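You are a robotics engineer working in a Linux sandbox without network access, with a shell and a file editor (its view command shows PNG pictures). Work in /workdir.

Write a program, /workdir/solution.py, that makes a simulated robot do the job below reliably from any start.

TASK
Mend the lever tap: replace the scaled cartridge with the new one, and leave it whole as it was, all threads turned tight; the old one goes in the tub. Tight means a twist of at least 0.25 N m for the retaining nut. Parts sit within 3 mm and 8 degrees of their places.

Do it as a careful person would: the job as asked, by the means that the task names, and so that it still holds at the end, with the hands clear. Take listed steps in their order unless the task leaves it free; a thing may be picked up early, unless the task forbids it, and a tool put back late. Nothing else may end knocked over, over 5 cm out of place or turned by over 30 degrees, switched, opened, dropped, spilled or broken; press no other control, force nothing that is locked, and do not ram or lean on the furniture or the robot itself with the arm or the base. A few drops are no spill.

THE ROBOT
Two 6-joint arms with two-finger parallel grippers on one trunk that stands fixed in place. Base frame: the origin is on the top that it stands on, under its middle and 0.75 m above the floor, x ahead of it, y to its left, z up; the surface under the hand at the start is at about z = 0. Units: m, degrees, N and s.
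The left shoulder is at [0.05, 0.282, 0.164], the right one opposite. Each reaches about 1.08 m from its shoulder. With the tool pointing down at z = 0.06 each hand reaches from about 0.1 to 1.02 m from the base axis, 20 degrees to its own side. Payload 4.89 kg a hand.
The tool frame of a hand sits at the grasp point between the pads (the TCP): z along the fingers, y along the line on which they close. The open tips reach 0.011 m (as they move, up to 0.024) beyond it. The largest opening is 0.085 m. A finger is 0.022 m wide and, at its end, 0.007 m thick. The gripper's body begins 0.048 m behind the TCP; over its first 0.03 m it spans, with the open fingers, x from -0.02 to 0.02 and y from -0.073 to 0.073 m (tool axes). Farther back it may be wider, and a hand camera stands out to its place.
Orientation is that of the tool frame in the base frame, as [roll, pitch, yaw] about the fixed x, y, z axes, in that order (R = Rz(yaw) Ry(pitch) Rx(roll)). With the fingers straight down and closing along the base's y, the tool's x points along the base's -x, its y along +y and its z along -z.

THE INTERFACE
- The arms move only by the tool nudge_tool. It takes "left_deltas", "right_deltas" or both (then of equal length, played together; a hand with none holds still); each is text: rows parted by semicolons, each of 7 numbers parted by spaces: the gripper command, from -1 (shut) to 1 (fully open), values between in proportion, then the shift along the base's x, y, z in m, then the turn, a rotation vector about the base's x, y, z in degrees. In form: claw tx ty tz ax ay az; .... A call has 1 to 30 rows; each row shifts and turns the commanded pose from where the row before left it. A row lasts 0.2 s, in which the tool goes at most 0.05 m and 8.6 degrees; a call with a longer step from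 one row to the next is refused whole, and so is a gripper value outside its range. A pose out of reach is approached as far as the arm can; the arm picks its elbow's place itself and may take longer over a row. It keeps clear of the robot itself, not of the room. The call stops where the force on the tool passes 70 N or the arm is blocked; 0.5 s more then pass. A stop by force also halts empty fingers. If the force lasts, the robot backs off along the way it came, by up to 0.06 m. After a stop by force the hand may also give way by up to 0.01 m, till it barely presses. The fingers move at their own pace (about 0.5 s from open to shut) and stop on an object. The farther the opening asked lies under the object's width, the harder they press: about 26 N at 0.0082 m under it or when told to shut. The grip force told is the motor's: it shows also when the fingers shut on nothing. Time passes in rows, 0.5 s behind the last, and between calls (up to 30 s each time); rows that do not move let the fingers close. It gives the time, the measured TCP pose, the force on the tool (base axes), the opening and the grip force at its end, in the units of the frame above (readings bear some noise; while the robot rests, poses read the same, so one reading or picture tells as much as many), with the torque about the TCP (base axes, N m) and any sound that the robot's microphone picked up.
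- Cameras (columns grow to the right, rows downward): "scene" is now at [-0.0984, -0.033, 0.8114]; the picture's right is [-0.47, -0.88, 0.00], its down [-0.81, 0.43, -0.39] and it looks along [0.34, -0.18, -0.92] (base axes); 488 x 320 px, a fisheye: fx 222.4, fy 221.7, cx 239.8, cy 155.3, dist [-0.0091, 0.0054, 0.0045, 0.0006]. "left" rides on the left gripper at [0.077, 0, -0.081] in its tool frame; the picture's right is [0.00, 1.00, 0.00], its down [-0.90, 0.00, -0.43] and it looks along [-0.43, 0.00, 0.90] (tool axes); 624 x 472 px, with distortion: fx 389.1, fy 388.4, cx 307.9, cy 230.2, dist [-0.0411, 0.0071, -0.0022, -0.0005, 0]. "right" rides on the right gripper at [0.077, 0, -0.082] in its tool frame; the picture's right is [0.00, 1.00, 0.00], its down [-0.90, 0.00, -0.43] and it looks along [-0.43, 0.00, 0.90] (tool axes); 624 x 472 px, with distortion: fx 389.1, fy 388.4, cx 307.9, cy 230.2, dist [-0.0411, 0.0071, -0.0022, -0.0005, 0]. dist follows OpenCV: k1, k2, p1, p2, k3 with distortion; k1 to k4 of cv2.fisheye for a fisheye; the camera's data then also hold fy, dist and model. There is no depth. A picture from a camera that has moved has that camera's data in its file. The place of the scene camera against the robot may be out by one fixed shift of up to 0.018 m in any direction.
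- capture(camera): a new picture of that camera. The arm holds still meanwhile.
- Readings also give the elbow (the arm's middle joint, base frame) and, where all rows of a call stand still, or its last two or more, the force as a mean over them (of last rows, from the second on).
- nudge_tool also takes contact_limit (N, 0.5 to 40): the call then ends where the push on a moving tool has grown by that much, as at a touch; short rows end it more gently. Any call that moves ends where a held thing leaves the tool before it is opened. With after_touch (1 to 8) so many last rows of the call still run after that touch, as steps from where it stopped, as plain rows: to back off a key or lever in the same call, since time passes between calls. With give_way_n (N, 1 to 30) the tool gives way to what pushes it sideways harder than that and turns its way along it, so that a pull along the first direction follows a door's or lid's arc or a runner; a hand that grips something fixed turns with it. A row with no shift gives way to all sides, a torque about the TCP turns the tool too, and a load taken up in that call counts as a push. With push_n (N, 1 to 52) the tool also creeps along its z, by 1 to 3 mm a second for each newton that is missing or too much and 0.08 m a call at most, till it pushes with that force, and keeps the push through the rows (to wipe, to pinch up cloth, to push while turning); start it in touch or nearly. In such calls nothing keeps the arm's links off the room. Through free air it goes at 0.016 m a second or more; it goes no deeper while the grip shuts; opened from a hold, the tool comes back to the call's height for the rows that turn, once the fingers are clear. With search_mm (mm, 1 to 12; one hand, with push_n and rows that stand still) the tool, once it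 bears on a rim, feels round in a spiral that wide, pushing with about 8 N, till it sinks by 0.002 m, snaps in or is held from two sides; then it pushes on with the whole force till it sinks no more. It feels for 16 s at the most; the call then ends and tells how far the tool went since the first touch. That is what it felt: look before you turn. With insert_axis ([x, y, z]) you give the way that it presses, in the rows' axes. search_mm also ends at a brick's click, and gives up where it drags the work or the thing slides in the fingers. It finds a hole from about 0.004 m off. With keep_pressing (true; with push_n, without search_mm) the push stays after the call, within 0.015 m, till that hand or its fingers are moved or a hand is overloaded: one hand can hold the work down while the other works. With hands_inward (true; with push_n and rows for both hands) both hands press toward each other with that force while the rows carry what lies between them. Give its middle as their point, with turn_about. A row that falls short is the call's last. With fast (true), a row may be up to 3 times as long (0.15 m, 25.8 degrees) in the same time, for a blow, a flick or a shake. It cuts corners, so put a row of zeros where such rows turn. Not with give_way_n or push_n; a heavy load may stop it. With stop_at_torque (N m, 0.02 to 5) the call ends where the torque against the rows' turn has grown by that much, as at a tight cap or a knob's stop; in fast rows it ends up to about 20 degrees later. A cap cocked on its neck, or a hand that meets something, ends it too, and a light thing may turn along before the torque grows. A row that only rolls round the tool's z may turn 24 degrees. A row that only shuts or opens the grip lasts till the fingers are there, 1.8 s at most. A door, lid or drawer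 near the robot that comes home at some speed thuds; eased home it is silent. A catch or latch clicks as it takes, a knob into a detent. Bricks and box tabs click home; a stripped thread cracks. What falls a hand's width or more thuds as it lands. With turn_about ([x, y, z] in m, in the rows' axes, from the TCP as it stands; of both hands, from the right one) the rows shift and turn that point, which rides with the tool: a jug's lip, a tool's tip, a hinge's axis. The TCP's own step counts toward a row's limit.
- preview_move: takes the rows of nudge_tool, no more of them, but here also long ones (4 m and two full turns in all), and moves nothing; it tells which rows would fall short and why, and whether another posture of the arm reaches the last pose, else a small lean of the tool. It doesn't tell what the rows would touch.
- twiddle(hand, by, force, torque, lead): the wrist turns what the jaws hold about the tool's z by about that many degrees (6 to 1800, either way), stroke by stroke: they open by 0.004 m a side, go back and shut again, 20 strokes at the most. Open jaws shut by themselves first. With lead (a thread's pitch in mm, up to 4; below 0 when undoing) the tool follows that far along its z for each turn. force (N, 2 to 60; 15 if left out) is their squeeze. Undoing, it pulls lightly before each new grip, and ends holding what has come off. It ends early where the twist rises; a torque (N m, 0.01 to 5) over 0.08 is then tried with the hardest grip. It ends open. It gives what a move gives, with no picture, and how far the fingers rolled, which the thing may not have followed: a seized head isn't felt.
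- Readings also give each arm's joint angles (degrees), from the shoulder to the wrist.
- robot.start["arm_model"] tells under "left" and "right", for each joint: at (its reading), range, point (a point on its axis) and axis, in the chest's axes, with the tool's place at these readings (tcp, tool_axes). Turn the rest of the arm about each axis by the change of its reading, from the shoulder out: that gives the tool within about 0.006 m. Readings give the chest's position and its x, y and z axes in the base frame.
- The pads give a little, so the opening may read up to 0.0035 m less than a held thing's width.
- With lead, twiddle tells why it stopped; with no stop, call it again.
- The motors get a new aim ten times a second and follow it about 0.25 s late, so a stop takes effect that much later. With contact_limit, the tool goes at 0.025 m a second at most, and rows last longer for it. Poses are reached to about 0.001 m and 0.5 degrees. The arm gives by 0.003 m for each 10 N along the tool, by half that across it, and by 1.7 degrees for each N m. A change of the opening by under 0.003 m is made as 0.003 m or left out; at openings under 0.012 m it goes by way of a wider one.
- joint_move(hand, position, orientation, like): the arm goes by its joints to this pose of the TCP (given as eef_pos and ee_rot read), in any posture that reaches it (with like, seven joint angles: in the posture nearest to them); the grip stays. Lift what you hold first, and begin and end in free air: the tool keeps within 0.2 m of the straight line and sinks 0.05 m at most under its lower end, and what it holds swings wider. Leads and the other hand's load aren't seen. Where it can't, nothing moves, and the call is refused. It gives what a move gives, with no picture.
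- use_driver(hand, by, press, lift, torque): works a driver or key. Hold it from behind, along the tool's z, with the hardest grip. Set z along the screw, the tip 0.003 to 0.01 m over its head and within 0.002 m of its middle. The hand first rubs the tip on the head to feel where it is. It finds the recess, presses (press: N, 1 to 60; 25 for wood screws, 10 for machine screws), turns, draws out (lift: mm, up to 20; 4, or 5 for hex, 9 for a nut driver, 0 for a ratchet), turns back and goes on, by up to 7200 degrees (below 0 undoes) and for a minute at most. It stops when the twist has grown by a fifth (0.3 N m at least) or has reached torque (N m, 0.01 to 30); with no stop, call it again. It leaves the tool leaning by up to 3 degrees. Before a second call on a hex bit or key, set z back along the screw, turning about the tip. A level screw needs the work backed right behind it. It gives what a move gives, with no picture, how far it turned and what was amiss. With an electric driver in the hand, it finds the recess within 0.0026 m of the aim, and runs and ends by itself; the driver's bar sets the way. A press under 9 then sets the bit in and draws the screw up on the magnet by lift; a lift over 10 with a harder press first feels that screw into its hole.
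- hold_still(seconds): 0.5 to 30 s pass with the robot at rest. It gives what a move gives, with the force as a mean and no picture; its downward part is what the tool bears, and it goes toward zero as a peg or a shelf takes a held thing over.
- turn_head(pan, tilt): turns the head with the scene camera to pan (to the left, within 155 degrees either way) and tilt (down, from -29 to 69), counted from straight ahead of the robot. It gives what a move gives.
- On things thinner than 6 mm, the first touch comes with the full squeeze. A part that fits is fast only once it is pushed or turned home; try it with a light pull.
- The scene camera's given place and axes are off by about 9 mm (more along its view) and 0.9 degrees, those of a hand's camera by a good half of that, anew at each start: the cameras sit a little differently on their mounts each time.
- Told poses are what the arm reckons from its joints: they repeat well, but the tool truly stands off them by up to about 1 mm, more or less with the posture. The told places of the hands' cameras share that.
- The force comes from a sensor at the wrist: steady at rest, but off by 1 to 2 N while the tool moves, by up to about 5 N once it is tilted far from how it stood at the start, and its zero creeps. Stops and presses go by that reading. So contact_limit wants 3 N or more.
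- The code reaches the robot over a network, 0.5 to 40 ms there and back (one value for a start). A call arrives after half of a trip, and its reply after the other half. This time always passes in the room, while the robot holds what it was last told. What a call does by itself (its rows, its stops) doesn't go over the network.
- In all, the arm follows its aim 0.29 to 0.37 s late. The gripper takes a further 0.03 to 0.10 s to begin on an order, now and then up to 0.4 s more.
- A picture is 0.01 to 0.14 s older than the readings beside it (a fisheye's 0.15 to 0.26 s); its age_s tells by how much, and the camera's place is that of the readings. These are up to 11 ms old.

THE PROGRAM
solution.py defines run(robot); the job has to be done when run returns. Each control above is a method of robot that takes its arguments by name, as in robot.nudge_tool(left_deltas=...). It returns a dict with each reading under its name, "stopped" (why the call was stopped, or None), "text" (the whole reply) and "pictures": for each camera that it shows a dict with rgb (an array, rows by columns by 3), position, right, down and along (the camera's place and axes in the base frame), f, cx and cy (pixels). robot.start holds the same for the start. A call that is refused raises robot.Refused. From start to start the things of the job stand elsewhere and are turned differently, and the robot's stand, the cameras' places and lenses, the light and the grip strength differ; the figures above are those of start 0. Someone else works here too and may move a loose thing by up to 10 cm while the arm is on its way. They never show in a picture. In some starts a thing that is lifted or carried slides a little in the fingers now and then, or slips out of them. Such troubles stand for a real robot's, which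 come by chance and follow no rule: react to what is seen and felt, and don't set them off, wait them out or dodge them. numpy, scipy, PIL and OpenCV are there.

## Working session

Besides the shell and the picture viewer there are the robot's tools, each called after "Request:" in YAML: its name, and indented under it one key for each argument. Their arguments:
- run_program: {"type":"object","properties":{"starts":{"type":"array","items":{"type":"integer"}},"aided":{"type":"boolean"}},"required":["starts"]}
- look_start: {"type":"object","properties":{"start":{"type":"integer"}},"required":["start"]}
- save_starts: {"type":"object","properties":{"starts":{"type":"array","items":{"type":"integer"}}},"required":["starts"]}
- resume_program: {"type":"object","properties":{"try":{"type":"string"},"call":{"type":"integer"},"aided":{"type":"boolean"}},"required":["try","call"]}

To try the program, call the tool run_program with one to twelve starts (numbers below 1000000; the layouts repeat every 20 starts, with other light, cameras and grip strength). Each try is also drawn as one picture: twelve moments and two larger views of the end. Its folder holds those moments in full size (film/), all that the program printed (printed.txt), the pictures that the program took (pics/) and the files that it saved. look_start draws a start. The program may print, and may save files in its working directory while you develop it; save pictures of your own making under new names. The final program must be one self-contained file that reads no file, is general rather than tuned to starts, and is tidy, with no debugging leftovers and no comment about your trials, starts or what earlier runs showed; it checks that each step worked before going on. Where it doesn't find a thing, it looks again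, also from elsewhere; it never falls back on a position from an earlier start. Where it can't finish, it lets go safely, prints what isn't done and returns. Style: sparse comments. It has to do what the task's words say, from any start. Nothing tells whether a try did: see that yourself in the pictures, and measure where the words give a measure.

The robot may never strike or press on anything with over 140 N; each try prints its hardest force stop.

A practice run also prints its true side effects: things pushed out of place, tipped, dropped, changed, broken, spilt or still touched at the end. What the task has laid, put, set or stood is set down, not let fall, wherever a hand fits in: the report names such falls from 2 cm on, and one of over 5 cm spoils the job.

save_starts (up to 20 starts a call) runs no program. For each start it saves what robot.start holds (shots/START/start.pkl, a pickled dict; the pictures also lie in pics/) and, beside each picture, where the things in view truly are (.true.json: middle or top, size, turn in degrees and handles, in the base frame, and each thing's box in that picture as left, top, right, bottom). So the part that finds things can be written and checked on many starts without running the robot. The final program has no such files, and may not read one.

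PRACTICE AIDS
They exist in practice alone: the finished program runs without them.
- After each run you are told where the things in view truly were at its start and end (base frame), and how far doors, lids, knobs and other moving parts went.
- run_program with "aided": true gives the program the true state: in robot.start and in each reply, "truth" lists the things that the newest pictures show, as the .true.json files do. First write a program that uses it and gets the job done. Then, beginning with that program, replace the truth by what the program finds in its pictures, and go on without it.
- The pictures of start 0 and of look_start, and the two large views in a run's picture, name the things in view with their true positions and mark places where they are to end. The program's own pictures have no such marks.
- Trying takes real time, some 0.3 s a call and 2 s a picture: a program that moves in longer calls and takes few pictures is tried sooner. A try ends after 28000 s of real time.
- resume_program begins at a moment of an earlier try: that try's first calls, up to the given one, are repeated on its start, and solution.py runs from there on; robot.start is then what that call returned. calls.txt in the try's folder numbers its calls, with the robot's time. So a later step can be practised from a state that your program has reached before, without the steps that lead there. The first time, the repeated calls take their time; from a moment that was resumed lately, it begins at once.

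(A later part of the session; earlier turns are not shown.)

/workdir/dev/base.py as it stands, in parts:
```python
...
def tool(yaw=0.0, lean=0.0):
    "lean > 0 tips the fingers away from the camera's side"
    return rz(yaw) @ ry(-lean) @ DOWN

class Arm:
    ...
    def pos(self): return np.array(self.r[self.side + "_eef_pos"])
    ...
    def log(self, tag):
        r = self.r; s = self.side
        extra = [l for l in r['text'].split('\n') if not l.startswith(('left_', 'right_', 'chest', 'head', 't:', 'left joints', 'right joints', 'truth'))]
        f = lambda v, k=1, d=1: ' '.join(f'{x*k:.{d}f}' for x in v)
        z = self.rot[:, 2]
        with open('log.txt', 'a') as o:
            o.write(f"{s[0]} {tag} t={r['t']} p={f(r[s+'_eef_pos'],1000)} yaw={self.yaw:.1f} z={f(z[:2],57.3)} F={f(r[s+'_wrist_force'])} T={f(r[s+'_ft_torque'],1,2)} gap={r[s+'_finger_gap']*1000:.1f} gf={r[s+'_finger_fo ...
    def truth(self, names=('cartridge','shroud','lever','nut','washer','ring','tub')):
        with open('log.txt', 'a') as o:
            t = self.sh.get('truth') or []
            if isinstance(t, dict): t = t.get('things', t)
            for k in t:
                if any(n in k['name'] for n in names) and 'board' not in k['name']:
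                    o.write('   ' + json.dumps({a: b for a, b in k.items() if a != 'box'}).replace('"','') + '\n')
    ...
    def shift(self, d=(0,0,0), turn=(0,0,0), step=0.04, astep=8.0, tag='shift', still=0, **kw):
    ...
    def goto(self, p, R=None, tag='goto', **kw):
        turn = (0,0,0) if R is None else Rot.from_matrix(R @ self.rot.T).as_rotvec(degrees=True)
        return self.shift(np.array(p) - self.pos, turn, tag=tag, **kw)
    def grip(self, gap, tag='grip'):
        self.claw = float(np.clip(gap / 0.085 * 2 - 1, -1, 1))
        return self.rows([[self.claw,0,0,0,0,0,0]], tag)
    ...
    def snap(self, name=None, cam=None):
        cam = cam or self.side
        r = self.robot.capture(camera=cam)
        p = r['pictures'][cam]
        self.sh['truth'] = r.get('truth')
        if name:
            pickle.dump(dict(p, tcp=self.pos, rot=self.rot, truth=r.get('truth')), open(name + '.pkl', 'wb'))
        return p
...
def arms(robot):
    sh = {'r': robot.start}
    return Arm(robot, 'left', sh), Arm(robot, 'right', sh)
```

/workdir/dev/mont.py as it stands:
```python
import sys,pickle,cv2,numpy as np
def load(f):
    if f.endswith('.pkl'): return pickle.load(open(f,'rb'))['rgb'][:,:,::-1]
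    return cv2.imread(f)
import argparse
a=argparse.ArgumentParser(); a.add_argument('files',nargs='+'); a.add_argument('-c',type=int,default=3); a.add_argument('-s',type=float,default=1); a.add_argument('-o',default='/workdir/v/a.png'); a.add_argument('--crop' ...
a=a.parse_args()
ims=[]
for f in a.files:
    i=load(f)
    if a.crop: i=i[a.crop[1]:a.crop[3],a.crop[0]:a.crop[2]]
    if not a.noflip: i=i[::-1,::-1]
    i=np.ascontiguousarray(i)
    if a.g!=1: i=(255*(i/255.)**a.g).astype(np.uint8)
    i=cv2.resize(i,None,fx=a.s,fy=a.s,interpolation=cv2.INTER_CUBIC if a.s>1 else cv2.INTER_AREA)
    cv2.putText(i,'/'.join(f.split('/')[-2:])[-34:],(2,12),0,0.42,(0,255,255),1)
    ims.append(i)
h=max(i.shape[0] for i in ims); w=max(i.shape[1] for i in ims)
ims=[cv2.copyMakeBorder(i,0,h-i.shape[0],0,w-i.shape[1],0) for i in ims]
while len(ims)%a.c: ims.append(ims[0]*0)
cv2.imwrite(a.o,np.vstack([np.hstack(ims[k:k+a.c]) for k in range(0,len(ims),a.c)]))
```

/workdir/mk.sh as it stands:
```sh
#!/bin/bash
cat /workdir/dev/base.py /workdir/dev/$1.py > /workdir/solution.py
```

```bash
cd /workdir; d=$(ls -d runs/* | tail -1); echo $d; grep -v "^. goto\|^r shift\|^r grip.*gf=0" $d/log.txt | sed 's/ (right hand): the force on the tool changed by as much as was asked; the //' | cut -c1-200
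```

```text
runs/011_start1
l shift t=1.1 p=417.7 224.9 449.4 yaw=-0.0 z=0.1 -0.0 F=0.0 -0.2 -1.3 T=0.05 0.00 0.00 gap=85.2 gf=0.1  
   # hover tap lever: rel=[-31.3  -0.4 -54.3] [0.229, 0.02, 0.124] yaw=-90.0 tilt=0
r grip t=37.1 p=259.8 19.9 132.9 yaw=0.3 z=-0.0 0.2 F=0.4 -0.3 -0.3 T=0.06 0.07 -0.02 gap=45.6 gf=39.3 ['heard: pop']
   # grip tap lever: rel=[-29.8   0.1  -8.9] [0.23, 0.02, 0.124] yaw=-90.0 tilt=0
r lift t=38.5 p=259.6 19.7 159.2 yaw=0.3 z=-0.0 0.2 F=0.4 -0.8 -2.6 T=0.10 0.06 -0.04 gap=45.6 gf=38.6 ['heard: pop']
   # lifted tap lever: rel=[-30.6   0.3  -9.2] [0.229, 0.02, 0.15] yaw=-90.0 tilt=0
   # carried tap lever: rel=[-30.4  -0.1  -8.8] [0.339, -0.23, 0.045] yaw=-90.0 tilt=0
r set t=45.4 p=369.7 -229.8 29.2 yaw=0.4 z=0.0 -0.0 F=0.2 -0.8 0.6 T=0.14 0.02 -0.02 gap=45.6 gf=39.1 ['stopped in row 15 (right hand): the force on the tool changed by as much as was asked; the']
   # set tap lever: rel=[-29.4  -0.1 -54.2] [0.34, -0.23, 0.02] yaw=-90.0 tilt=0
   # hover shroud: rel=[  7.9 -14.6 -37.5] [0.268, 0.005, 0.109] yaw=-95.0 tilt=41
r grip t=62.5 p=260.6 20.5 100.8 yaw=-0.2 z=-0.1 -0.2 F=0.5 -23.9 12.7 T=-0.76 -0.04 -0.02 gap=78.3 gf=39.0  
   # grip shroud: rel=[  2.4 -22.5   8.2] [0.263, -0.002, 0.109] yaw=-34.0 tilt=84
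r lift t=65.1 p=259.6 23.2 152.1 yaw=-0.4 z=0.0 0.1 F=0.6 -12.2 -4.6 T=-0.78 0.12 -0.04 gap=36.9 gf=37.3  
   # lifted shroud: rel=[  1.4 -10.2 -35.1] [0.261, 0.013, 0.117] yaw=-75.0 tilt=56
   # carried shroud: rel=[ -1.4   1.  -26.4] [0.371, -0.13, 0.034] yaw=90.0 tilt=91
r set t=69.8 p=371.5 -130.6 60.5 yaw=-0.2 z=0.3 0.9 F=1.1 -1.4 2.1 T=0.01 -0.10 0.00 gap=29.7 gf=37.2 ['stopped in row 2']
   # set shroud: rel=[ -0.1   1.3 -72.3] [0.37, -0.129, 0.033] yaw=74.0 tilt=90
   # hover retaining nut: rel=[  2.1  14.5 -57.4] [0.262, 0.035, 0.093] yaw=-88.0 tilt=0
r grip t=81.7 p=255.6 22.4 105.8 yaw=-119.7 z=-0.5 0.2 F=-13.3 6.4 3.6 T=0.00 0.06 0.23 gap=49.5 gf=38.7  
r roll t=88.1 p=258.9 15.9 106.8 yaw=179.6 z=-0.4 -0.1 F=-0.7 -17.6 0.2 T=0.04 0.19 -0.29 gap=49.5 gf=37.9  
r pull t=89.3 p=259.0 16.2 106.8 yaw=179.6 z=-0.4 -0.1 F=0.3 -15.7 -2.6 T=0.12 0.14 -0.23 gap=49.5 gf=38.4  
r grip t=101.1 p=258.5 21.3 108.6 yaw=-120.1 z=-0.5 0.2 F=17.2 -7.6 7.2 T=-0.28 -0.59 -0.05 gap=50.4 gf=38.2  
r roll t=105.9 p=257.0 22.7 109.5 yaw=-179.8 z=0.3 1.4 F=14.7 -0.9 3.7 T=-0.29 -0.08 -0.08 gap=50.4 gf=38.1  
r pull t=107.2 p=256.7 22.7 109.5 yaw=-179.8 z=0.3 1.3 F=13.3 -1.8 0.1 T=-0.31 -0.08 -0.08 gap=50.4 gf=38.0  
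   # free: rel=[  1.3   0.3 -14.5] [0.258, 0.023, 0.095] yaw=-114.0 tilt=0
r lift t=108.9 p=251.6 22.5 156.7 yaw=-179.3 z=-0.3 1.6 F=0.3 -0.8 -28.0 T=0.08 0.04 -0.02 gap=50.1 gf=37.3  
   # lifted retaining nut: rel=[  1.4   0.5 -16.7] [0.253, 0.023, 0.14] yaw=-113.0 tilt=11
   # carried retaining nut: rel=[-11.3  -0.6  -5. ] [0.296, -0.174, 0.123] yaw=68.0 tilt=6
r set t=115.8 p=307.0 -173.8 128.3 yaw=0.7 z=0.6 -1.6 F=0.9 0.0 -25.1 T=0.33 -0.02 -0.08 gap=50.1 gf=35.6 ['stops so far: 1, the hardest at 70 N', 'stopped in row 3']
   # set retaining nut: rel=[-14.   -2.2 -51.2] [0.293, -0.176, 0.122] yaw=68.0 tilt=4
r grip t=125.9 p=260.0 20.0 120.5 yaw=-0.3 z=0.1 -0.2 F=0.5 -0.3 -0.2 T=0.03 0.08 0.01 gap=0.0 gf=27.9 ['stops so far: 1, the hardest at 70 N']
r lift t=127.4 p=259.9 19.8 158.6 yaw=-0.3 z=0.2 -0.0 F=0.1 -0.4 -0.9 T=0.04 0.04 -0.02 gap=0.0 gf=27.3 ['stops so far: 1, the hardest at 70 N']
r set t=131.6 p=305.2 -89.8 48.7 yaw=-0.4 z=0.2 -0.2 F=0.1 0.5 -0.1 T=0.01 0.01 -0.03 gap=0.0 gf=27.7 ['stops so far: 1, the hardest at 70 N', 'stopped in row 5']
r grip t=142.5 p=259.7 20.5 129.7 yaw=0.1 z=-0.1 -0.2 F=0.8 -1.0 0.2 T=0.13 0.13 -0.01 gap=0.0 gf=28.2 ['stops so far: 1, the hardest at 70 N']
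r lift t=144.4 p=259.5 20.2 182.8 yaw=0.1 z=0.0 -0.1 F=0.6 -0.4 -0.6 T=0.06 0.10 -0.03 gap=0.0 gf=28.5 ['stops so far: 1, the hardest at 70 N']
r set t=150.9 p=220.3 -145.2 81.9 yaw=0.1 z=-0.1 -0.1 F=0.7 -0.5 0.4 T=0.08 0.11 -0.02 gap=0.0 gf=28.6 ['stops so far: 1, the hardest at 70 N']
   # hover new cartridge: rel=[-19.1   9.1 -86.7] [0.183, 0.174, 0.041] yaw=-100.0 tilt=0
r grip t=166.6 p=189.4 171.3 127.8 yaw=-10.2 z=0.1 -0.0 F=0.8 -0.8 -0.6 T=0.12 0.09 -0.03 gap=0.0 gf=31.6 ['stops so far: 1, the hardest at 70 N']
   # grip new cartridge: rel=[ -6.4   2.7 -86.8] [0.183, 0.174, 0.041] yaw=-100.0 tilt=0
r lift t=167.9 p=189.0 171.1 178.6 yaw=-10.2 z=0.2 -0.0 F=0.7 -0.2 -0.9 T=0.01 0.12 -0.04 gap=0.0 gf=30.9 ['stops so far: 1, the hardest at 70 N']
   # lifted new cartridge: rel=[  -6.     2.9 -137.6] [0.183, 0.174, 0.041] yaw=-100.0 tilt=0
   # above new cartridge: rel=[ -76.6  154.9 -137.8] [0.183, 0.174, 0.041] yaw=-100.0 tilt=0
r insert t=178.2 p=259.8 19.6 126.6 yaw=0.2 z=0.1 0.1 F=0.6 -0.5 -0.1 T=0.05 0.07 -0.01 gap=0.0 gf=31.3 ['stops so far: 1, the hardest at 70 N']
   # inserted new cartridge: rel=[-76.8 154.4 -85.6] [0.183, 0.174, 0.041] yaw=-100.0 tilt=0
r push t=179.5 p=259.8 19.4 123.8 yaw=0.2 z=0.1 0.1 F=0.4 -0.5 -0.1 T=0.06 0.09 0.01 gap=0.0 gf=30.9 ['stops so far: 1, the hardest at 70 N']
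   # left new cartridge: rel=[ -76.5  154.8 -127.6] [0.183, 0.174, 0.041] yaw=-100.0 tilt=0
r grip t=189.8 p=306.6 -93.3 40.4 yaw=-0.1 z=0.6 -0.6 F=0.5 -0.5 -0.7 T=0.07 0.06 0.00 gap=0.0 gf=31.3 ['stops so far: 2, the hardest at 74 N']
r lift t=191.7 p=307.1 -93.2 158.2 yaw=-0.1 z=0.7 -0.6 F=0.8 -0.1 -1.2 T=0.02 0.12 -0.04 gap=0.0 gf=31.3 ['stops so far: 2, the hardest at 74 N']
   # lifted thrust ring: rel=[ -12.1 -102.8  -31.2] [0.295, -0.196, 0.127] yaw=82.0 tilt=4
r insert t=199.0 p=260.2 20.2 117.3 yaw=-0.1 z=0.1 0.3 F=0.3 -0.6 -0.1 T=0.08 0.06 -0.02 gap=0.0 gf=31.0 ['stops so far: 2, the hardest at 74 N']
   # hover retaining nut: rel=[-17.1 -22.1   8.8] [0.293, -0.197, 0.122] yaw=144.0 tilt=4
r grip t=220.1 p=311.6 -186.4 113.4 yaw=-0.6 z=2.4 -2.5 F=-1.1 -3.7 22.3 T=0.18 -0.01 -0.09 gap=50.1 gf=16.6 ['stops so far: 7, the hardest at 97 N']
   # grip retaining nut: rel=[-18.6 -10.6   8.6] [0.293, -0.197, 0.122] yaw=152.0 tilt=4
r lift t=222.1 p=309.9 -186.8 149.8 yaw=-0.5 z=2.1 -2.7 F=0.9 2.5 -2.8 T=0.08 0.04 -0.04 gap=35.1 gf=18.2 ['stops so far: 7, the hardest at 97 N']
   # lifted retaining nut: rel=[-18.9 -16.2 -26.8] [0.291, -0.203, 0.123] yaw=163.0 tilt=4
r insert t=233.0 p=259.9 19.8 102.6 yaw=0.1 z=0.0 -0.0 F=0.5 -0.7 -0.3 T=0.10 0.08 -0.03 gap=36.9 gf=13.2 ['stops so far: 7, the hardest at 97 N']
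r push t=234.3 p=260.0 19.9 101.4 yaw=0.1 z=0.0 -0.0 F=0.6 -0.8 -0.4 T=0.11 0.10 0.00 gap=36.9 gf=13.3 ['stops so far: 7, the hardest at 97 N']
r roll t=237.0 p=260.0 20.0 101.2 yaw=179.8 z=-0.1 -0.1 F=0.7 -0.3 -0.1 T=0.04 0.10 -0.02 gap=36.9 gf=13.2 ['stops so far: 7, the hardest at 97 N']
r roll t=240.9 p=260.0 19.9 100.4 yaw=-120.2 z=0.1 -0.1 F=0.7 -0.5 -0.6 T=0.06 0.11 0.00 gap=36.9 gf=13.2 ['stops so far: 7, the hardest at 97 N']
r grip t=246.8 p=260.0 20.1 100.2 yaw=-180.0 z=-0.2 -0.0 F=0.8 -0.2 -0.8 T=0.04 0.14 -0.02 gap=0.0 gf=31.8 ['stops so far: 7, the hardest at 97 N']
r roll t=250.6 p=260.3 20.2 99.1 yaw=-120.2 z=0.1 -0.1 F=1.2 -0.2 -0.6 T=0.02 0.17 -0.01 gap=0.0 gf=31.2 ['stops so far: 7, the hardest at 97 N']
r grip t=256.7 p=260.3 20.4 98.9 yaw=179.9 z=-0.2 0.0 F=0.8 -0.2 -0.7 T=0.05 0.13 -0.03 gap=0.0 gf=31.4 ['stops so far: 7, the hardest at 97 N']
r roll t=260.6 p=259.8 20.1 97.9 yaw=-120.2 z=0.1 0.0 F=0.8 -0.3 -0.8 T=0.05 0.13 0.01 gap=0.0 gf=31.0 ['stops so far: 7, the hardest at 97 N']
r grip t=266.9 p=260.2 19.6 97.7 yaw=-179.9 z=-0.2 -0.0 F=0.6 -0.3 -0.7 T=0.05 0.10 -0.01 gap=0.0 gf=31.3 ['stops so far: 7, the hardest at 97 N']
r roll t=270.8 p=260.6 19.7 95.7 yaw=-120.1 z=-0.2 0.1 F=0.4 0.0 -0.2 T=-0.03 0.07 -0.01 gap=0.0 gf=31.4 ['stops so far: 7, the hardest at 97 N']
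r grip t=277.1 p=260.6 20.1 96.2 yaw=179.8 z=-0.1 0.0 F=0.7 -0.5 -0.8 T=0.06 0.09 -0.03 gap=0.0 gf=30.1 ['stops so far: 7, the hardest at 97 N']
r roll t=281.0 p=260.0 19.7 94.6 yaw=-120.1 z=0.2 -0.1 F=0.5 -0.7 -0.5 T=0.06 0.09 -0.01 gap=0.0 gf=29.5 ['stops so far: 7, the hardest at 97 N']
r grip t=287.1 p=260.1 20.0 94.4 yaw=179.8 z=-0.1 -0.2 F=0.8 -0.7 -0.9 T=0.09 0.11 -0.03 gap=0.0 gf=30.7 ['stops so far: 7, the hardest at 97 N']
r roll t=290.9 p=260.3 19.9 93.2 yaw=-119.9 z=-0.1 -0.0 F=0.8 -0.5 -0.5 T=0.05 0.11 0.00 gap=0.0 gf=31.4 ['stops so far: 7, the hardest at 97 N']
r grip t=297.0 p=260.3 19.9 92.9 yaw=179.9 z=0.1 -0.0 F=0.7 -0.6 -0.6 T=0.08 0.09 -0.02 gap=0.0 gf=31.5 ['stops so far: 7, the hardest at 97 N']
r roll t=300.9 p=260.2 19.8 92.1 yaw=-120.2 z=-0.1 -0.1 F=0.7 -0.3 -0.7 T=0.04 0.12 0.00 gap=0.0 gf=32.0 ['stops so far: 7, the hardest at 97 N']
r grip t=307.0 p=260.1 19.7 91.6 yaw=-179.8 z=0.1 0.1 F=0.7 -0.5 -1.5 T=0.07 0.10 -0.03 gap=0.0 gf=32.0 ['stops so far: 7, the hardest at 97 N']
r roll t=308.3 p=260.1 19.8 91.6 yaw=178.0 z=0.1 0.1 F=0.7 -0.5 -1.1 T=0.07 0.12 0.00 gap=0.0 gf=31.3 ['stops so far: 7, the hardest at 97 N']
r roll t=309.6 p=260.1 19.9 91.3 yaw=175.8 z=0.1 0.1 F=0.5 -0.5 -0.6 T=0.05 0.07 -0.04 gap=0.0 gf=31.6 ['stops so far: 7, the hardest at 97 N']
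r roll t=310.9 p=260.1 19.8 91.3 yaw=173.8 z=0.1 0.1 F=0.8 -0.3 -0.8 T=0.02 0.14 -0.03 gap=0.0 gf=31.6 ['stops so far: 7, the hardest at 97 N']
r roll t=312.1 p=260.1 19.9 91.3 yaw=172.1 z=0.0 0.1 F=0.8 -0.2 -0.9 T=0.02 0.12 -0.02 gap=0.0 gf=31.5 ['stops so far: 7, the hardest at 97 N']
r roll t=313.4 p=260.1 19.8 92.0 yaw=170.0 z=-0.0 -0.0 F=0.7 -0.5 -1.1 T=0.07 0.10 -0.02 gap=0.0 gf=31.2 ['stops so far: 7, the hardest at 97 N']
r roll t=314.7 p=260.1 19.7 92.0 yaw=168.0 z=-0.0 -0.0 F=1.0 -0.4 -0.7 T=0.05 0.16 -0.02 gap=0.0 gf=31.6 ['stops so far: 7, the hardest at 97 N']
r roll t=316.0 p=260.1 19.7 91.9 yaw=166.0 z=0.0 0.0 F=0.7 -0.6 -1.2 T=0.08 0.12 -0.02 gap=0.0 gf=31.8 ['stops so far: 7, the hardest at 97 N']
r roll t=317.3 p=260.1 19.7 91.9 yaw=163.9 z=0.0 0.0 F=0.7 -0.5 -1.2 T=0.05 0.12 -0.03 gap=0.0 gf=31.5 ['stops so far: 7, the hardest at 97 N']
r roll t=318.6 p=260.1 19.7 91.9 yaw=161.9 z=-0.0 -0.0 F=0.7 -0.5 -0.9 T=0.06 0.12 -0.03 gap=0.0 gf=31.2 ['stops so far: 7, the hardest at 97 N']
r roll t=319.9 p=260.1 19.7 91.9 yaw=159.8 z=0.0 0.0 F=1.1 -0.3 -1.2 T=0.03 0.16 -0.01 gap=0.0 gf=31.3 ['stops so far: 7, the hardest at 97 N']
r roll t=321.2 p=260.1 19.7 91.8 yaw=157.8 z=0.0 0.0 F=1.0 -0.7 -0.9 T=0.09 0.15 -0.04 gap=0.0 gf=31.6 ['stops so far: 7, the hardest at 97 N']
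r roll t=322.5 p=260.1 19.7 91.8 yaw=155.9 z=0.0 0.0 F=1.0 -0.4 -0.8 T=0.06 0.15 -0.01 gap=0.0 gf=31.6 ['stops so far: 7, the hardest at 97 N']
   # hover shroud: rel=[ 26.8  10.1 -40.2] [0.397, -0.12, 0.034] yaw=-176.0 tilt=90
r grip t=337.9 p=397.3 -120.4 28.3 yaw=-0.1 z=-0.0 -0.1 F=0.6 -0.6 -0.6 T=0.13 0.08 -0.02 gap=30.9 gf=38.7 ['stops so far: 7, the hardest at 97 N']
   # grip shroud: rel=[-0.3  0.4  5.7] [0.397, -0.12, 0.034] yaw=-178.0 tilt=90
r lift t=340.0 p=397.2 -120.3 157.3 yaw=-0.1 z=-0.1 -0.1 F=1.1 -0.1 -1.7 T=0.00 0.17 -0.02 gap=30.0 gf=38.8 ['stops so far: 7, the hardest at 97 N']
   # lifted shroud: rel=[ -1.2   1.3 -41.3] [0.396, -0.119, 0.116] yaw=179.0 tilt=93
   # above shroud: rel=[ -1.6   1.  -42. ] [0.258, 0.021, 0.116] yaw=178.0 tilt=93
r insert t=351.1 p=260.3 19.5 97.9 yaw=0.0 z=-0.0 0.1 F=0.8 -0.5 -1.0 T=0.06 0.11 -0.01 gap=30.0 gf=38.0 ['stops so far: 7, the hardest at 97 N']
   # inserted shroud: rel=[ -1.3   1.5 -41.9] [0.259, 0.021, 0.056] yaw=178.0 tilt=93
r push t=352.4 p=260.3 19.5 96.7 yaw=0.0 z=-0.0 0.1 F=0.8 -0.5 -0.7 T=0.06 0.10 -0.02 gap=30.0 gf=38.8 ['stops so far: 7, the hardest at 97 N']
r push t=353.7 p=260.3 19.5 96.8 yaw=0.0 z=-0.0 0.1 F=0.7 -0.6 -1.2 T=0.07 0.10 -0.01 gap=30.0 gf=39.2 ['stops so far: 7, the hardest at 97 N']
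r push t=355.0 p=260.2 19.5 94.6 yaw=0.0 z=-0.0 0.1 F=1.1 -0.9 -1.0 T=0.11 0.15 -0.02 gap=30.0 gf=38.9 ['stops so far: 7, the hardest at 97 N']
r push t=356.3 p=260.4 19.7 93.5 yaw=0.0 z=-0.0 0.1 F=1.1 -0.9 -1.1 T=0.12 0.15 -0.05 gap=30.0 gf=38.6 ['stops so far: 7, the hardest at 97 N']
r push t=357.6 p=260.4 19.7 93.5 yaw=0.0 z=-0.0 0.1 F=0.7 -0.6 -1.0 T=0.08 0.10 -0.04 gap=30.0 gf=39.1 ['stops so far: 7, the hardest at 97 N']
r push t=358.8 p=260.1 19.7 92.4 yaw=0.0 z=-0.0 0.1 F=0.5 0.0 -1.2 T=-0.02 0.07 -0.04 gap=30.0 gf=38.6 ['stops so far: 7, the hardest at 97 N']
r push t=360.1 p=260.2 19.6 91.2 yaw=0.0 z=-0.0 0.1 F=0.7 -0.4 -1.0 T=0.05 0.10 -0.02 gap=30.0 gf=38.9 ['stops so far: 7, the hardest at 97 N']
r push t=361.4 p=260.2 19.6 90.2 yaw=0.0 z=-0.0 0.1 F=0.7 -0.2 -1.0 T=0.03 0.10 -0.03 gap=30.0 gf=38.8 ['stops so far: 7, the hardest at 97 N']
   # pushed: rel=[ -1.2   1.4 -42.2] [0.259, 0.021, 0.048] yaw=179.0 tilt=93
   # left shroud: rel=[  24.4    2.8 -100.9] [0.284, 0.022, 0.034] yaw=178.0 tilt=90
   # hover tap lever: rel=[-37.2   9.3 -56.4] [0.333, -0.22, 0.02] yaw=-106.0 tilt=2
r grip t=382.7 p=372.7 -216.5 73.7 yaw=-16.4 z=2.3 1.7 F=-1.0 6.8 18.3 T=-0.14 0.01 -0.11 gap=44.1 gf=12.4 ['stops so far: 10, the hardest at 97 N']
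   # grip tap lever: rel=[-39.7  -4.5 -53.7] [0.333, -0.221, 0.02] yaw=-108.0 tilt=0
r lift t=383.9 p=371.1 -218.7 114.0 yaw=-16.2 z=1.9 1.9 F=0.6 -0.3 -1.7 T=0.03 0.08 -0.04 gap=33.6 gf=21.6 ['stops so far: 10, the hardest at 97 N', 'stopped in row 3 (right hand): the held thing left
   # lifted tap lever: rel=[-38.1  -2.3 -94. ] [0.333, -0.221, 0.02] yaw=-108.0 tilt=0
   # above tap lever: rel=[  86.8 -299.1 -143.4] [0.347, -0.279, 0.016] yaw=-49.0 tilt=13
r insert t=392.4 p=260.4 20.2 131.0 yaw=0.4 z=0.2 -0.2 F=1.1 -0.6 0.0 T=0.07 0.14 -0.02 gap=33.6 gf=21.6 ['stops so far: 10, the hardest at 97 N']
   # inserted tap lever: rel=[  86.6 -299.2 -115. ] [0.347, -0.279, 0.016] yaw=-49.0 tilt=13
r push t=393.7 p=260.4 20.2 129.9 yaw=0.4 z=0.2 -0.2 F=1.2 -0.6 -0.3 T=0.07 0.16 -0.02 gap=33.6 gf=21.5 ['stops so far: 10, the hardest at 97 N']
r push t=395.0 p=260.5 20.2 128.9 yaw=0.4 z=0.2 -0.2 F=0.9 -0.3 -0.7 T=0.03 0.12 -0.03 gap=33.6 gf=20.6 ['stops so far: 10, the hardest at 97 N']
r push t=396.2 p=260.4 20.0 128.0 yaw=0.4 z=0.2 -0.2 F=0.9 -0.5 -0.4 T=0.06 0.12 -0.02 gap=33.6 gf=21.2 ['stops so far: 10, the hardest at 97 N']
r push t=397.5 p=260.5 20.1 126.8 yaw=0.4 z=0.2 -0.2 F=1.1 -0.4 -0.5 T=0.03 0.15 -0.03 gap=33.6 gf=21.9 ['stops so far: 10, the hardest at 97 N']
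r push t=398.8 p=260.4 20.1 125.7 yaw=0.4 z=0.2 -0.2 F=1.1 -0.5 -0.2 T=0.07 0.15 -0.04 gap=33.6 gf=22.0 ['stops so far: 10, the hardest at 97 N']
r push t=400.1 p=260.3 20.1 124.7 yaw=0.4 z=0.2 -0.2 F=1.0 -0.5 -0.2 T=0.07 0.13 -0.03 gap=33.6 gf=21.8 ['stops so far: 10, the hardest at 97 N']
r push t=401.4 p=260.4 20.1 123.4 yaw=0.4 z=0.2 -0.2 F=0.7 -0.1 -0.3 T=0.00 0.09 -0.01 gap=33.6 gf=20.9 ['stops so far: 10, the hardest at 97 N']
r push t=402.7 p=260.2 20.2 122.5 yaw=0.4 z=0.2 -0.2 F=1.0 -0.3 -0.2 T=0.03 0.12 -0.02 gap=33.6 gf=21.0 ['stops so far: 10, the hardest at 97 N']
   # pushed: rel=[  86.8 -299.2 -106.5] [0.347, -0.279, 0.016] yaw=-49.0 tilt=13
   # left tap lever: rel=[  86.9 -299.  -152. ] [0.347, -0.279, 0.016] yaw=-49.0 tilt=13
```

```bash
cd /workdir; d=runs/011_start1; ls $d/*.pkl | sed -n 11,19p | xargs -n1 basename | tr '\n' ' '; grep -n -B2 -A14 "t=45.4" $d/log.txt | cut -c1-140; python3 dev/mont.py $(ls $d/*.pkl | sed -n 12,17p) -c 3 -s 0.8; python3 - <<'EOF'
import pickle,glob
for f in sorted(glob.glob('/workdir/runs/011_start1/*.pkl'))[10:17]:
    t=pickle.load(open(f,'rb'))['truth']
    if isinstance(t,dict): t=t['things']
    print(f[-25:],[(k['centre'],k['yaw'],k['tilt']) for k in t if k['name'] in('shroud','lever tap')])
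EOF
```

```text
011_cal.pkl 012_hovertaplever.pkl 013_griptaplever.pkl 014_liftedtaplever.pkl 015_carriedtaplever.pkl 016_settaplever.pkl 017_hovershroud.pkl 018_gripshroud.pkl 019_liftedshroud.pkl 29-r goto t=42.0 p=369.4 -229.9 53.8 yaw=0.4 z=0.0 -0.0 F=0.5 -0.5 -1.4 T=0.07 0.08 0.00 gap=45.6 gf=38.7  
30-   # carried tap lever: rel=[-30.4  -0.1  -8.8] [0.339, -0.23, 0.045] yaw=-90.0 tilt=0
31:r set t=45.4 p=369.7 -229.8 29.2 yaw=0.4 z=0.0 -0.0 F=0.2 -0.8 0.6 T=0.14 0.02 -0.02 gap=45.6 gf=39.1 ['stopped in row 15 (right hand): t
32-r grip t=46.5 p=369.7 -229.8 29.2 yaw=0.4 z=0.0 -0.0 F=0.4 -0.5 -0.5 T=0.08 0.07 -0.03 gap=66.3 gf=0.0  
33-r shift t=47.6 p=369.4 -229.9 74.2 yaw=0.4 z=0.0 -0.0 F=0.2 -0.3 -0.6 T=0.04 0.02 -0.03 gap=66.3 gf=0.0  
34-   # set tap lever: rel=[-29.4  -0.1 -54.2] [0.34, -0.23, 0.02] yaw=-90.0 tilt=0
35-r goto t=48.9 p=370.1 -229.6 169.6 yaw=0.4 z=0.1 0.0 F=-0.2 0.0 -0.7 T=0.02 -0.03 -0.03 gap=66.3 gf=0.1  
36-r goto t=51.0 p=260.0 20.0 169.8 yaw=-0.1 z=-0.2 -0.1 F=0.1 -0.4 0.1 T=0.07 0.03 -0.01 gap=66.3 gf=0.1  
37-r grip t=52.1 p=260.5 20.4 169.9 yaw=-0.1 z=-0.2 -0.1 F=0.6 -0.7 -0.1 T=0.08 0.07 -0.02 gap=77.1 gf=0.1  
38-r goto t=53.0 p=260.1 19.6 146.5 yaw=-0.1 z=0.1 -0.1 F=0.6 -0.2 -0.1 T=0.03 0.08 0.00 gap=77.1 gf=0.0  
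39-   # hover shroud: rel=[  7.9 -14.6 -37.5] [0.268, 0.005, 0.109] yaw=-95.0 tilt=41
40-r goto t=54.3 p=259.1 13.7 108.2 yaw=-0.1 z=-0.2 -2.0 F=-4.9 -24.3 20.8 T=-1.04 0.19 -0.06 gap=82.8 gf=20.1  
41-r goto t=55.8 p=260.8 19.5 100.2 yaw=0.3 z=0.2 0.7 F=-1.4 -26.5 14.0 T=-0.53 0.03 0.00 gap=81.6 gf=17.7  
42-r goto t=56.8 p=260.7 19.9 100.3 yaw=-0.1 z=0.1 0.1 F=-0.4 -27.6 10.3 T=-0.49 -0.08 0.05 gap=81.3 gf=16.8  
43-r grip t=62.5 p=260.6 20.5 100.8 yaw=-0.2 z=-0.1 -0.2 F=0.5 -23.9 12.7 T=-0.76 -0.04 -0.02 gap=78.3 gf=39.0  
44-   # grip shroud: rel=[  2.4 -22.5   8.2] [0.263, -0.002, 0.109] yaw=-34.0 tilt=84
45-r lift t=65.1 p=259.6 23.2 152.1 yaw=-0.4 z=0.0 0.1 F=0.6 -12.2 -4.6 T=-0.78 0.12 -0.04 gap=36.9 gf=37.3  
ns/011_start1/011_cal.pkl [([0.26, 0.02, 0.094], -90.0, 0), ([0.235, 0.02, 0.048], -90.0, 0)]
rt1/012_hovertaplever.pkl [([0.26, 0.02, 0.094], -90.0, 0), ([0.235, 0.02, 0.048], -90.0, 0)]
art1/013_griptaplever.pkl [([0.26, 0.02, 0.094], -90.0, 0), ([0.236, 0.02, 0.048], -90.0, 0)]
t1/014_liftedtaplever.pkl [([0.26, 0.02, 0.12], -90.0, 0), ([0.236, 0.02, 0.048], -90.0, 0)]
1/015_carriedtaplever.pkl [([0.268, 0.005, 0.109], -95.0, 41), ([0.236, 0.02, 0.048], -90.0, 0)]
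tart1/016_settaplever.pkl [([0.268, 0.005, 0.109], -95.0, 41), ([0.236, 0.02, 0.048], -90.0, 0)]
tart1/017_hovershroud.pkl [([0.268, 0.005, 0.109], -95.0, 41), ([0.236, 0.02, 0.048], -90.0, 0)]
```

View /workdir/v/a.png

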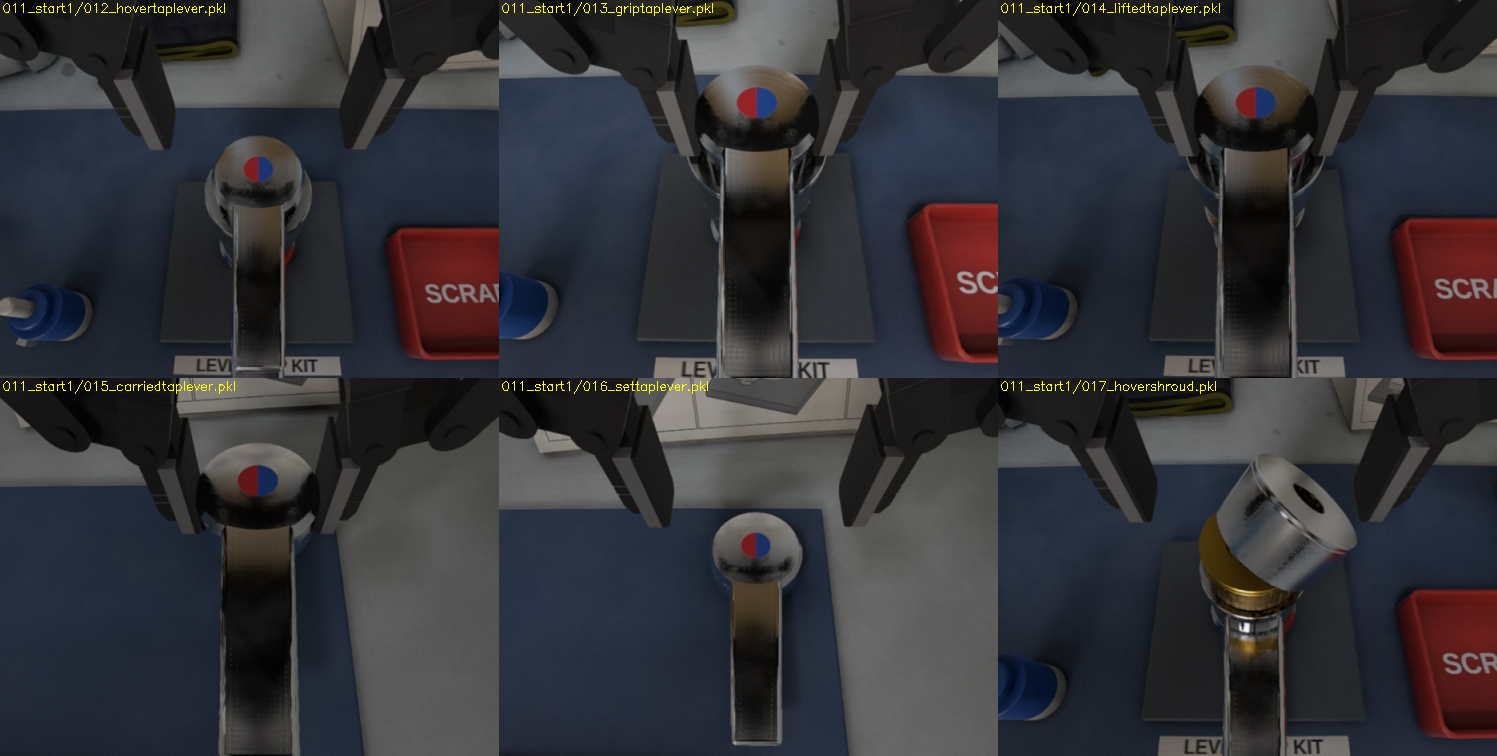

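```bash
cd /workdir; d=runs/011_start1; sed -n 19,29p $d/log.txt | cut -c1-150; grep -n " 3[5-9]\.[0-9] s" $d/calls.txt; python3 - <<'EOF'
s=open('/workdir/dev/base.py').read()
s=s.replace("'left joints', 'right joints', 'truth'","'left joints', 'right joints', 'truth', 'stops so far'").replace("else e[:90]","else 'STOP ' + e[30:62]")
open('/workdir/dev/base.py','w').write(s)
EOF
cat > dev/e10.py <<'EOF'
def run(robot):
    L, R = arms(robot)
    t = robot.start['truth']
    if isinstance(t, dict): t = t['things']
    tap = np.array(next(k for k in t if k['name'] == 'shroud')['centre']) * [1, 1, 0]
    R.shift([0, 0, max(0, 0.36 - R.pos[2])])
    R.goto(tap + [0, 0, 0.3], tool(0))
    R.grip(0.066)
    R.goto(tap + [0, 0, 0.16], tool(0))
    R.goto(tap + [0, 0, 0.1335], tool(0))
    R.goto(tap + [0, 0, 0.1335], tool(0))
    R.grip(0.050)
    R.grip(0.0)
    for i in range(8):
        R.shift([0, 0, 0.0007], tag='pull')
    R.shift([0, 0, 0.02], step=0.004)
    R.snap('r2'); R.truth(['shroud', 'tap lever'])
EOF
./mk.sh e10
```

```text
r goto t=32.5 p=260.3 20.4 178.3 yaw=0.3 z=-0.0 0.2 F=0.0 -0.3 0.2 T=0.04 0.01 0.00 gap=66.0 gf=0.1  
   # hover tap lever: rel=[-31.3  -0.4 -54.3] [0.229, 0.02, 0.124] yaw=-90.0 tilt=0
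r goto t=33.6 p=260.1 19.3 133.2 yaw=-0.2 z=0.2 -0.3 F=0.1 -0.4 0.3 T=0.07 0.01 -0.02 gap=66.0 gf=0.0  
r goto t=34.5 p=260.4 20.7 133.0 yaw=-0.2 z=0.0 0.2 F=0.1 -0.5 -0.2 T=0.07 0.03 -0.02 gap=66.0 gf=0.0  
r goto t=35.4 p=259.6 20.2 132.9 yaw=0.3 z=-0.0 0.2 F=0.3 -0.5 -0.3 T=0.07 0.05 -0.02 gap=66.0 gf=0.1  
r grip t=37.1 p=259.8 19.9 132.9 yaw=0.3 z=-0.0 0.2 F=0.4 -0.3 -0.3 T=0.06 0.07 -0.02 gap=45.6 gf=39.3 ['heard: pop']
   # grip tap lever: rel=[-29.8   0.1  -8.9] [0.23, 0.02, 0.124] yaw=-90.0 tilt=0
r lift t=38.5 p=259.6 19.7 159.2 yaw=0.3 z=-0.0 0.2 F=0.4 -0.8 -2.6 T=0.10 0.06 -0.04 gap=45.6 gf=38.6 ['heard: pop']
   # lifted tap lever: rel=[-30.6   0.3  -9.2] [0.229, 0.02, 0.15] yaw=-90.0 tilt=0
r goto t=40.7 p=370.2 -230.2 159.2 yaw=0.4 z=0.0 -0.2 F=0.3 0.2 -2.1 T=-0.01 0.03 0.00 gap=45.6 gf=38.9  
r goto t=42.0 p=369.4 -229.9 53.8 yaw=0.4 z=0.0 -0.0 F=0.5 -0.5 -1.4 T=0.07 0.08 0.00 gap=45.6 gf=38.7  
34:34 35.4 s nudge_tool
35:35 37.1 s nudge_tool
36:36 37.1 s capture
37:37 38.5 s nudge_tool
38:38 38.5 s capture
```

Request:
run_program:
  starts: [1,2,3,5]
  aided: true

```text
start 1: the program ran to its end; ended at 20 s after 18 calls; force stops 0; side effects: mix lever is still touched; picture: runs/012_start1/film.png
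truly, at the start (base frame, m): new cartridge middle [0.2, 0.165, 0.041], turned -102.0 degrees; shroud middle [0.26, 0.02, 0.094], turned -90.0 degrees; tap lever middle [0.229, 0.02, 0.124], turned -90.0 degrees; scrap tray top [0.22, -0.145, 0.009], turned -90.0 degrees; blue cold water paddle middle [0.45, 0.348, 0.2], turned to -0.0 degrees (shut 0.0, open 20.0); bottle seat middle [0.613, 0.396, 0.353], turned -92.0 degrees; leaflet middle [0.573, -0.282, 0.133], turned -84.0 degrees; red hot water paddle middle [0.454, 0.451, 0.2], turned to -0.0 degrees (shut 0.0, open 20.0); water dispenser middle [0.59, 0.397, 0.193], turned -92.0 degrees; grey and yellow cloth middle [0.573, 0.123, 0.011], its own corners [[0.491, 0.19, 0.003], [0.442, 0.195, 0.003], [0.55, 0.228, 0.003], [0.482, 0.155, 0.008]], 32% lying open; drip tray grille middle [0.482, 0.402, 0.028], turned -92.0 degrees; drip tray middle [0.482, 0.402, 0.019], turned -92.0 degrees; lever tap kit board middle [0.285, 0.02, 0.003], turned -90.0 degrees; dispenser cord middle [0.68, -0.277, -0.073]; tub middle [0.22, -0.145, 0.02], turned -90.0 degrees; lever tap middle [0.235, 0.02, 0.048], turned -90.0 degrees
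truly, at the end (base frame, m): new cartridge middle [0.2, 0.165, 0.041], turned -102.0 degrees; shroud middle [0.26, 0.02, 0.094], turned -90.0 degrees; tap lever middle [0.229, 0.02, 0.15], turned -90.0 degrees; scrap tray top [0.22, -0.145, 0.009], turned -90.0 degrees; lever tap middle [0.235, 0.02, 0.048], turned -90.0 degrees; lever tap kit board middle [0.285, 0.02, 0.003], turned -90.0 degrees; tub middle [0.22, -0.145, 0.02], turned -90.0 degrees; blue cold water paddle middle [0.45, 0.348, 0.2], turned to -0.0 degrees (shut 0.0, open 20.0); bottle seat middle [0.613, 0.396, 0.353], turned -92.0 degrees; red hot water paddle middle [0.454, 0.451, 0.2], turned to -0.0 degrees (shut 0.0, open 20.0); water dispenser middle [0.59, 0.397, 0.193], turned -92.0 degrees; grey and yellow cloth middle [0.573, 0.123, 0.011], its own corners [[0.491, 0.19, 0.003], [0.442, 0.195, 0.003], [0.55, 0.228, 0.003], [0.482, 0.155, 0.008]], 32% lying open; drip tray grille middle [0.482, 0.402, 0.028], turned -92.0 degrees; drip tray middle [0.482, 0.402, 0.019], turned -92.0 degrees; leaflet middle [0.573, -0.282, 0.133], turned -84.0 degrees
truly, parts that move: blue cold water paddle turns from 0 (shut) to 20 (open) degrees: -0 at the start, -0 to -0 on the way, -0 at the end; red hot water paddle turns from 0 (shut) to 20 (open) degrees: -0 at the start, -0 to -0 on the way, -0 at the end

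start 2: the program ran to its end; ended at 20 s after 18 calls; force stops 0; side effects: mix lever is still touched; picture: runs/012_start2/film.png
truly, at the start (base frame, m): new cartridge middle [0.216, 0.147, 0.041], turned 96.0 degrees; shroud middle [0.26, 0.02, 0.094], turned -90.0 degrees; tap lever middle [0.229, 0.02, 0.124], turned -90.0 degrees; scrap tray top [0.22, -0.145, 0.009], turned -90.0 degrees; dry dropping middle [0.503, 0.297, 0.386], turned -90.0 degrees; bottle seat middle [0.613, 0.396, 0.353], turned -92.0 degrees; blue cold water paddle middle [0.45, 0.348, 0.2], turned to -0.0 degrees (shut 0.0, open 20.0); leaflet middle [0.552, -0.224, 0.133], turned -90.0 degrees; water dispenser middle [0.59, 0.397, 0.193], turned -92.0 degrees; red hot water paddle middle [0.454, 0.451, 0.2], turned to -0.0 degrees (shut 0.0, open 20.0); grey and yellow cloth middle [0.573, 0.123, 0.011], its own corners [[0.491, 0.19, 0.003], [0.442, 0.195, 0.003], [0.55, 0.228, 0.003], [0.482, 0.155, 0.008]], 32% lying open; drip tray grille middle [0.482, 0.401, 0.028], turned -92.0 degrees; dispenser cord middle [0.68, -0.277, -0.073]; drip tray middle [0.482, 0.401, 0.019], turned -92.0 degrees
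truly, at the end (base frame, m): new cartridge middle [0.216, 0.147, 0.041], turned 96.0 degrees; shroud middle [0.26, 0.02, 0.094], turned -90.0 degrees; tap lever middle [0.229, 0.021, 0.151], turned -90.0 degrees; scrap tray top [0.22, -0.145, 0.009], turned -90.0 degrees; dry dropping middle [0.503, 0.297, 0.386], turned -90.0 degrees; lever tap middle [0.235, 0.02, 0.048], turned -90.0 degrees; lever tap kit board middle [0.285, 0.02, 0.003], turned -90.0 degrees; bottle seat middle [0.613, 0.396, 0.353], turned -92.0 degrees; tub middle [0.22, -0.145, 0.02], turned -90.0 degrees; blue cold water paddle middle [0.45, 0.348, 0.2], turned to -0.0 degrees (shut 0.0, open 20.0); water dispenser middle [0.59, 0.397, 0.193], turned -92.0 degrees; red hot water paddle middle [0.454, 0.451, 0.2], turned to -0.0 degrees (shut 0.0, open 20.0); grey and yellow cloth middle [0.573, 0.123, 0.011], its own corners [[0.491, 0.19, 0.003], [0.442, 0.195, 0.003], [0.55, 0.228, 0.003], [0.482, 0.155, 0.008]], 32% lying open; leaflet middle [0.552, -0.224, 0.133], turned -90.0 degrees; drip tray grille middle [0.482, 0.401, 0.028], turned -92.0 degrees; drip tray middle [0.482, 0.401, 0.019], turned -92.0 degrees
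truly, parts that move: blue cold water paddle turns from 0 (shut) to 20 (open) degrees: -0 at the start, -0 to -0 on the way, -0 at the end; red hot water paddle turns from 0 (shut) to 20 (open) degrees: -0 at the start, -0 to -0 on the way, -0 at the end

start 3: the program ran to its end; ended at 19 s after 18 calls; force stops 0; side effects: mix lever is still touched; picture: runs/012_start3/film.png
truly, at the start (base frame, m): new cartridge middle [0.144, 0.155, 0.041], turned 145.0 degrees; shroud middle [0.21, 0.02, 0.094], turned -90.0 degrees; tap lever middle [0.179, 0.02, 0.124], turned -90.0 degrees; scrap tray top [0.17, -0.145, 0.009], turned -90.0 degrees; blue cold water paddle middle [0.4, 0.348, 0.2], turned to -0.0 degrees (shut 0.0, open 20.0); leaflet middle [0.51, -0.24, 0.133], turned -90.0 degrees; red hot water paddle middle [0.404, 0.451, 0.2], turned to -0.0 degrees (shut 0.0, open 20.0); water dispenser middle [0.54, 0.397, 0.193], turned -92.0 degrees; grey and yellow cloth middle [0.523, 0.123, 0.011], its own corners [[0.441, 0.19, 0.003], [0.392, 0.195, 0.003], [0.5, 0.228, 0.003], [0.432, 0.155, 0.008]], 32% lying open; lever tap middle [0.185, 0.02, 0.048], turned -90.0 degrees; lever tap kit board middle [0.235, 0.02, 0.003], turned -90.0 degrees; drip tray grille middle [0.432, 0.402, 0.028], turned -92.0 degrees; drip tray middle [0.432, 0.402, 0.019], turned -92.0 degrees
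truly, at the end (base frame, m): new cartridge middle [0.144, 0.155, 0.041], turned 145.0 degrees; shroud middle [0.21, 0.02, 0.094], turned -90.0 degrees; tap lever middle [0.179, 0.019, 0.15], turned -90.0 degrees; scrap tray top [0.17, -0.145, 0.009], turned -90.0 degrees; lever tap middle [0.185, 0.02, 0.048], turned -90.0 degrees; lever tap kit board middle [0.235, 0.02, 0.003], turned -90.0 degrees; blue cold water paddle middle [0.4, 0.348, 0.2], turned to -0.0 degrees (shut 0.0, open 20.0); tub middle [0.17, -0.145, 0.02], turned -90.0 degrees; red hot water paddle middle [0.404, 0.451, 0.2], turned to -0.0 degrees (shut 0.0, open 20.0); water dispenser middle [0.54, 0.397, 0.193], turned -92.0 degrees; grey and yellow cloth middle [0.523, 0.123, 0.011], its own corners [[0.441, 0.19, 0.003], [0.392, 0.195, 0.003], [0.5, 0.228, 0.003], [0.432, 0.155, 0.008]], 32% lying open; drip tray grille middle [0.432, 0.402, 0.028], turned -92.0 degrees; leaflet middle [0.51, -0.24, 0.133], turned -90.0 degrees; drip tray middle [0.432, 0.402, 0.019], turned -92.0 degrees
truly, parts that move: blue cold water paddle turns from 0 (shut) to 20 (open) degrees: -0 at the start, -0 to -0 on the way, -0 at the end; red hot water paddle turns from 0 (shut) to 20 (open) degrees: -0 at the start, -0 to -0 on the way, -0 at the end

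start 5: the program ran to its end; ended at 17 s after 18 calls; force stops 0; side effects: mix lever is still touched; picture: runs/012_start5/film.png
truly, at the start (base frame, m): new cartridge middle [0.17, 0.249, 0.041], turned -173.0 degrees; shroud middle [0.26, 0.12, 0.094], turned -90.0 degrees; tap lever middle [0.23, 0.12, 0.124], turned -90.0 degrees; scrap tray top [0.22, -0.045, 0.009], turned -90.0 degrees; dry dropping middle [0.477, 0.57, 0.385], turned -39.0 degrees; dry dropping middle [0.54, 0.606, 0.387], turned -50.0 degrees; bottle seat middle [0.613, 0.496, 0.353], turned -92.0 degrees; red hot water paddle middle [0.454, 0.551, 0.2], turned to -0.0 degrees (shut 0.0, open 20.0); blue cold water paddle middle [0.45, 0.448, 0.2], turned to -0.0 degrees (shut 0.0, open 20.0); water dispenser middle [0.59, 0.497, 0.193], turned -92.0 degrees; leaflet middle [0.559, -0.087, 0.133], turned -100.0 degrees; lever tap middle [0.236, 0.12, 0.048], turned -90.0 degrees; lever tap kit board middle [0.285, 0.12, 0.003], turned -90.0 degrees; tub middle [0.22, -0.045, 0.02], turned -90.0 degrees; drip tray grille middle [0.482, 0.501, 0.028], turned -92.0 degrees; grey and yellow cloth middle [0.573, 0.223, 0.011], its own corners [[0.491, 0.29, 0.003], [0.442, 0.295, 0.003], [0.55, 0.328, 0.003], [0.482, 0.255, 0.008]], 32% lying open
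truly, at the end (base frame, m): new cartridge middle [0.17, 0.249, 0.041], turned -173.0 degrees; shroud middle [0.26, 0.12, 0.094], turned -90.0 degrees; tap lever middle [0.229, 0.12, 0.15], turned -90.0 degrees; scrap tray top [0.22, -0.045, 0.009], turned -90.0 degrees; dry dropping middle [0.477, 0.57, 0.385], turned -39.0 degrees; dry dropping middle [0.54, 0.606, 0.387], turned -50.0 degrees; lever tap middle [0.236, 0.12, 0.048], turned -90.0 degrees; bottle seat middle [0.613, 0.496, 0.353], turned -92.0 degrees; lever tap kit board middle [0.285, 0.12, 0.003], turned -90.0 degrees; red hot water paddle middle [0.454, 0.551, 0.2], turned to -0.0 degrees (shut 0.0, open 20.0); tub middle [0.22, -0.045, 0.02], turned -90.0 degrees; blue cold water paddle middle [0.45, 0.448, 0.2], turned to -0.0 degrees (shut 0.0, open 20.0); water dispenser middle [0.59, 0.497, 0.193], turned -92.0 degrees; grey and yellow cloth middle [0.573, 0.223, 0.011], its own corners [[0.491, 0.29, 0.003], [0.442, 0.295, 0.003], [0.55, 0.328, 0.003], [0.482, 0.255, 0.008]], 32% lying open; leaflet middle [0.559, -0.087, 0.133], turned -100.0 degrees; drip tray grille middle [0.482, 0.501, 0.028], turned -92.0 degrees
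truly, parts that move: red hot water paddle turns from 0 (shut) to 20 (open) degrees: -0 at the start, -0 to -0 on the way, -0 at the end; blue cold water paddle turns from 0 (shut) to 20 (open) degrees: -0 at the start, -0 to -0 on the way, -0 at the end
```

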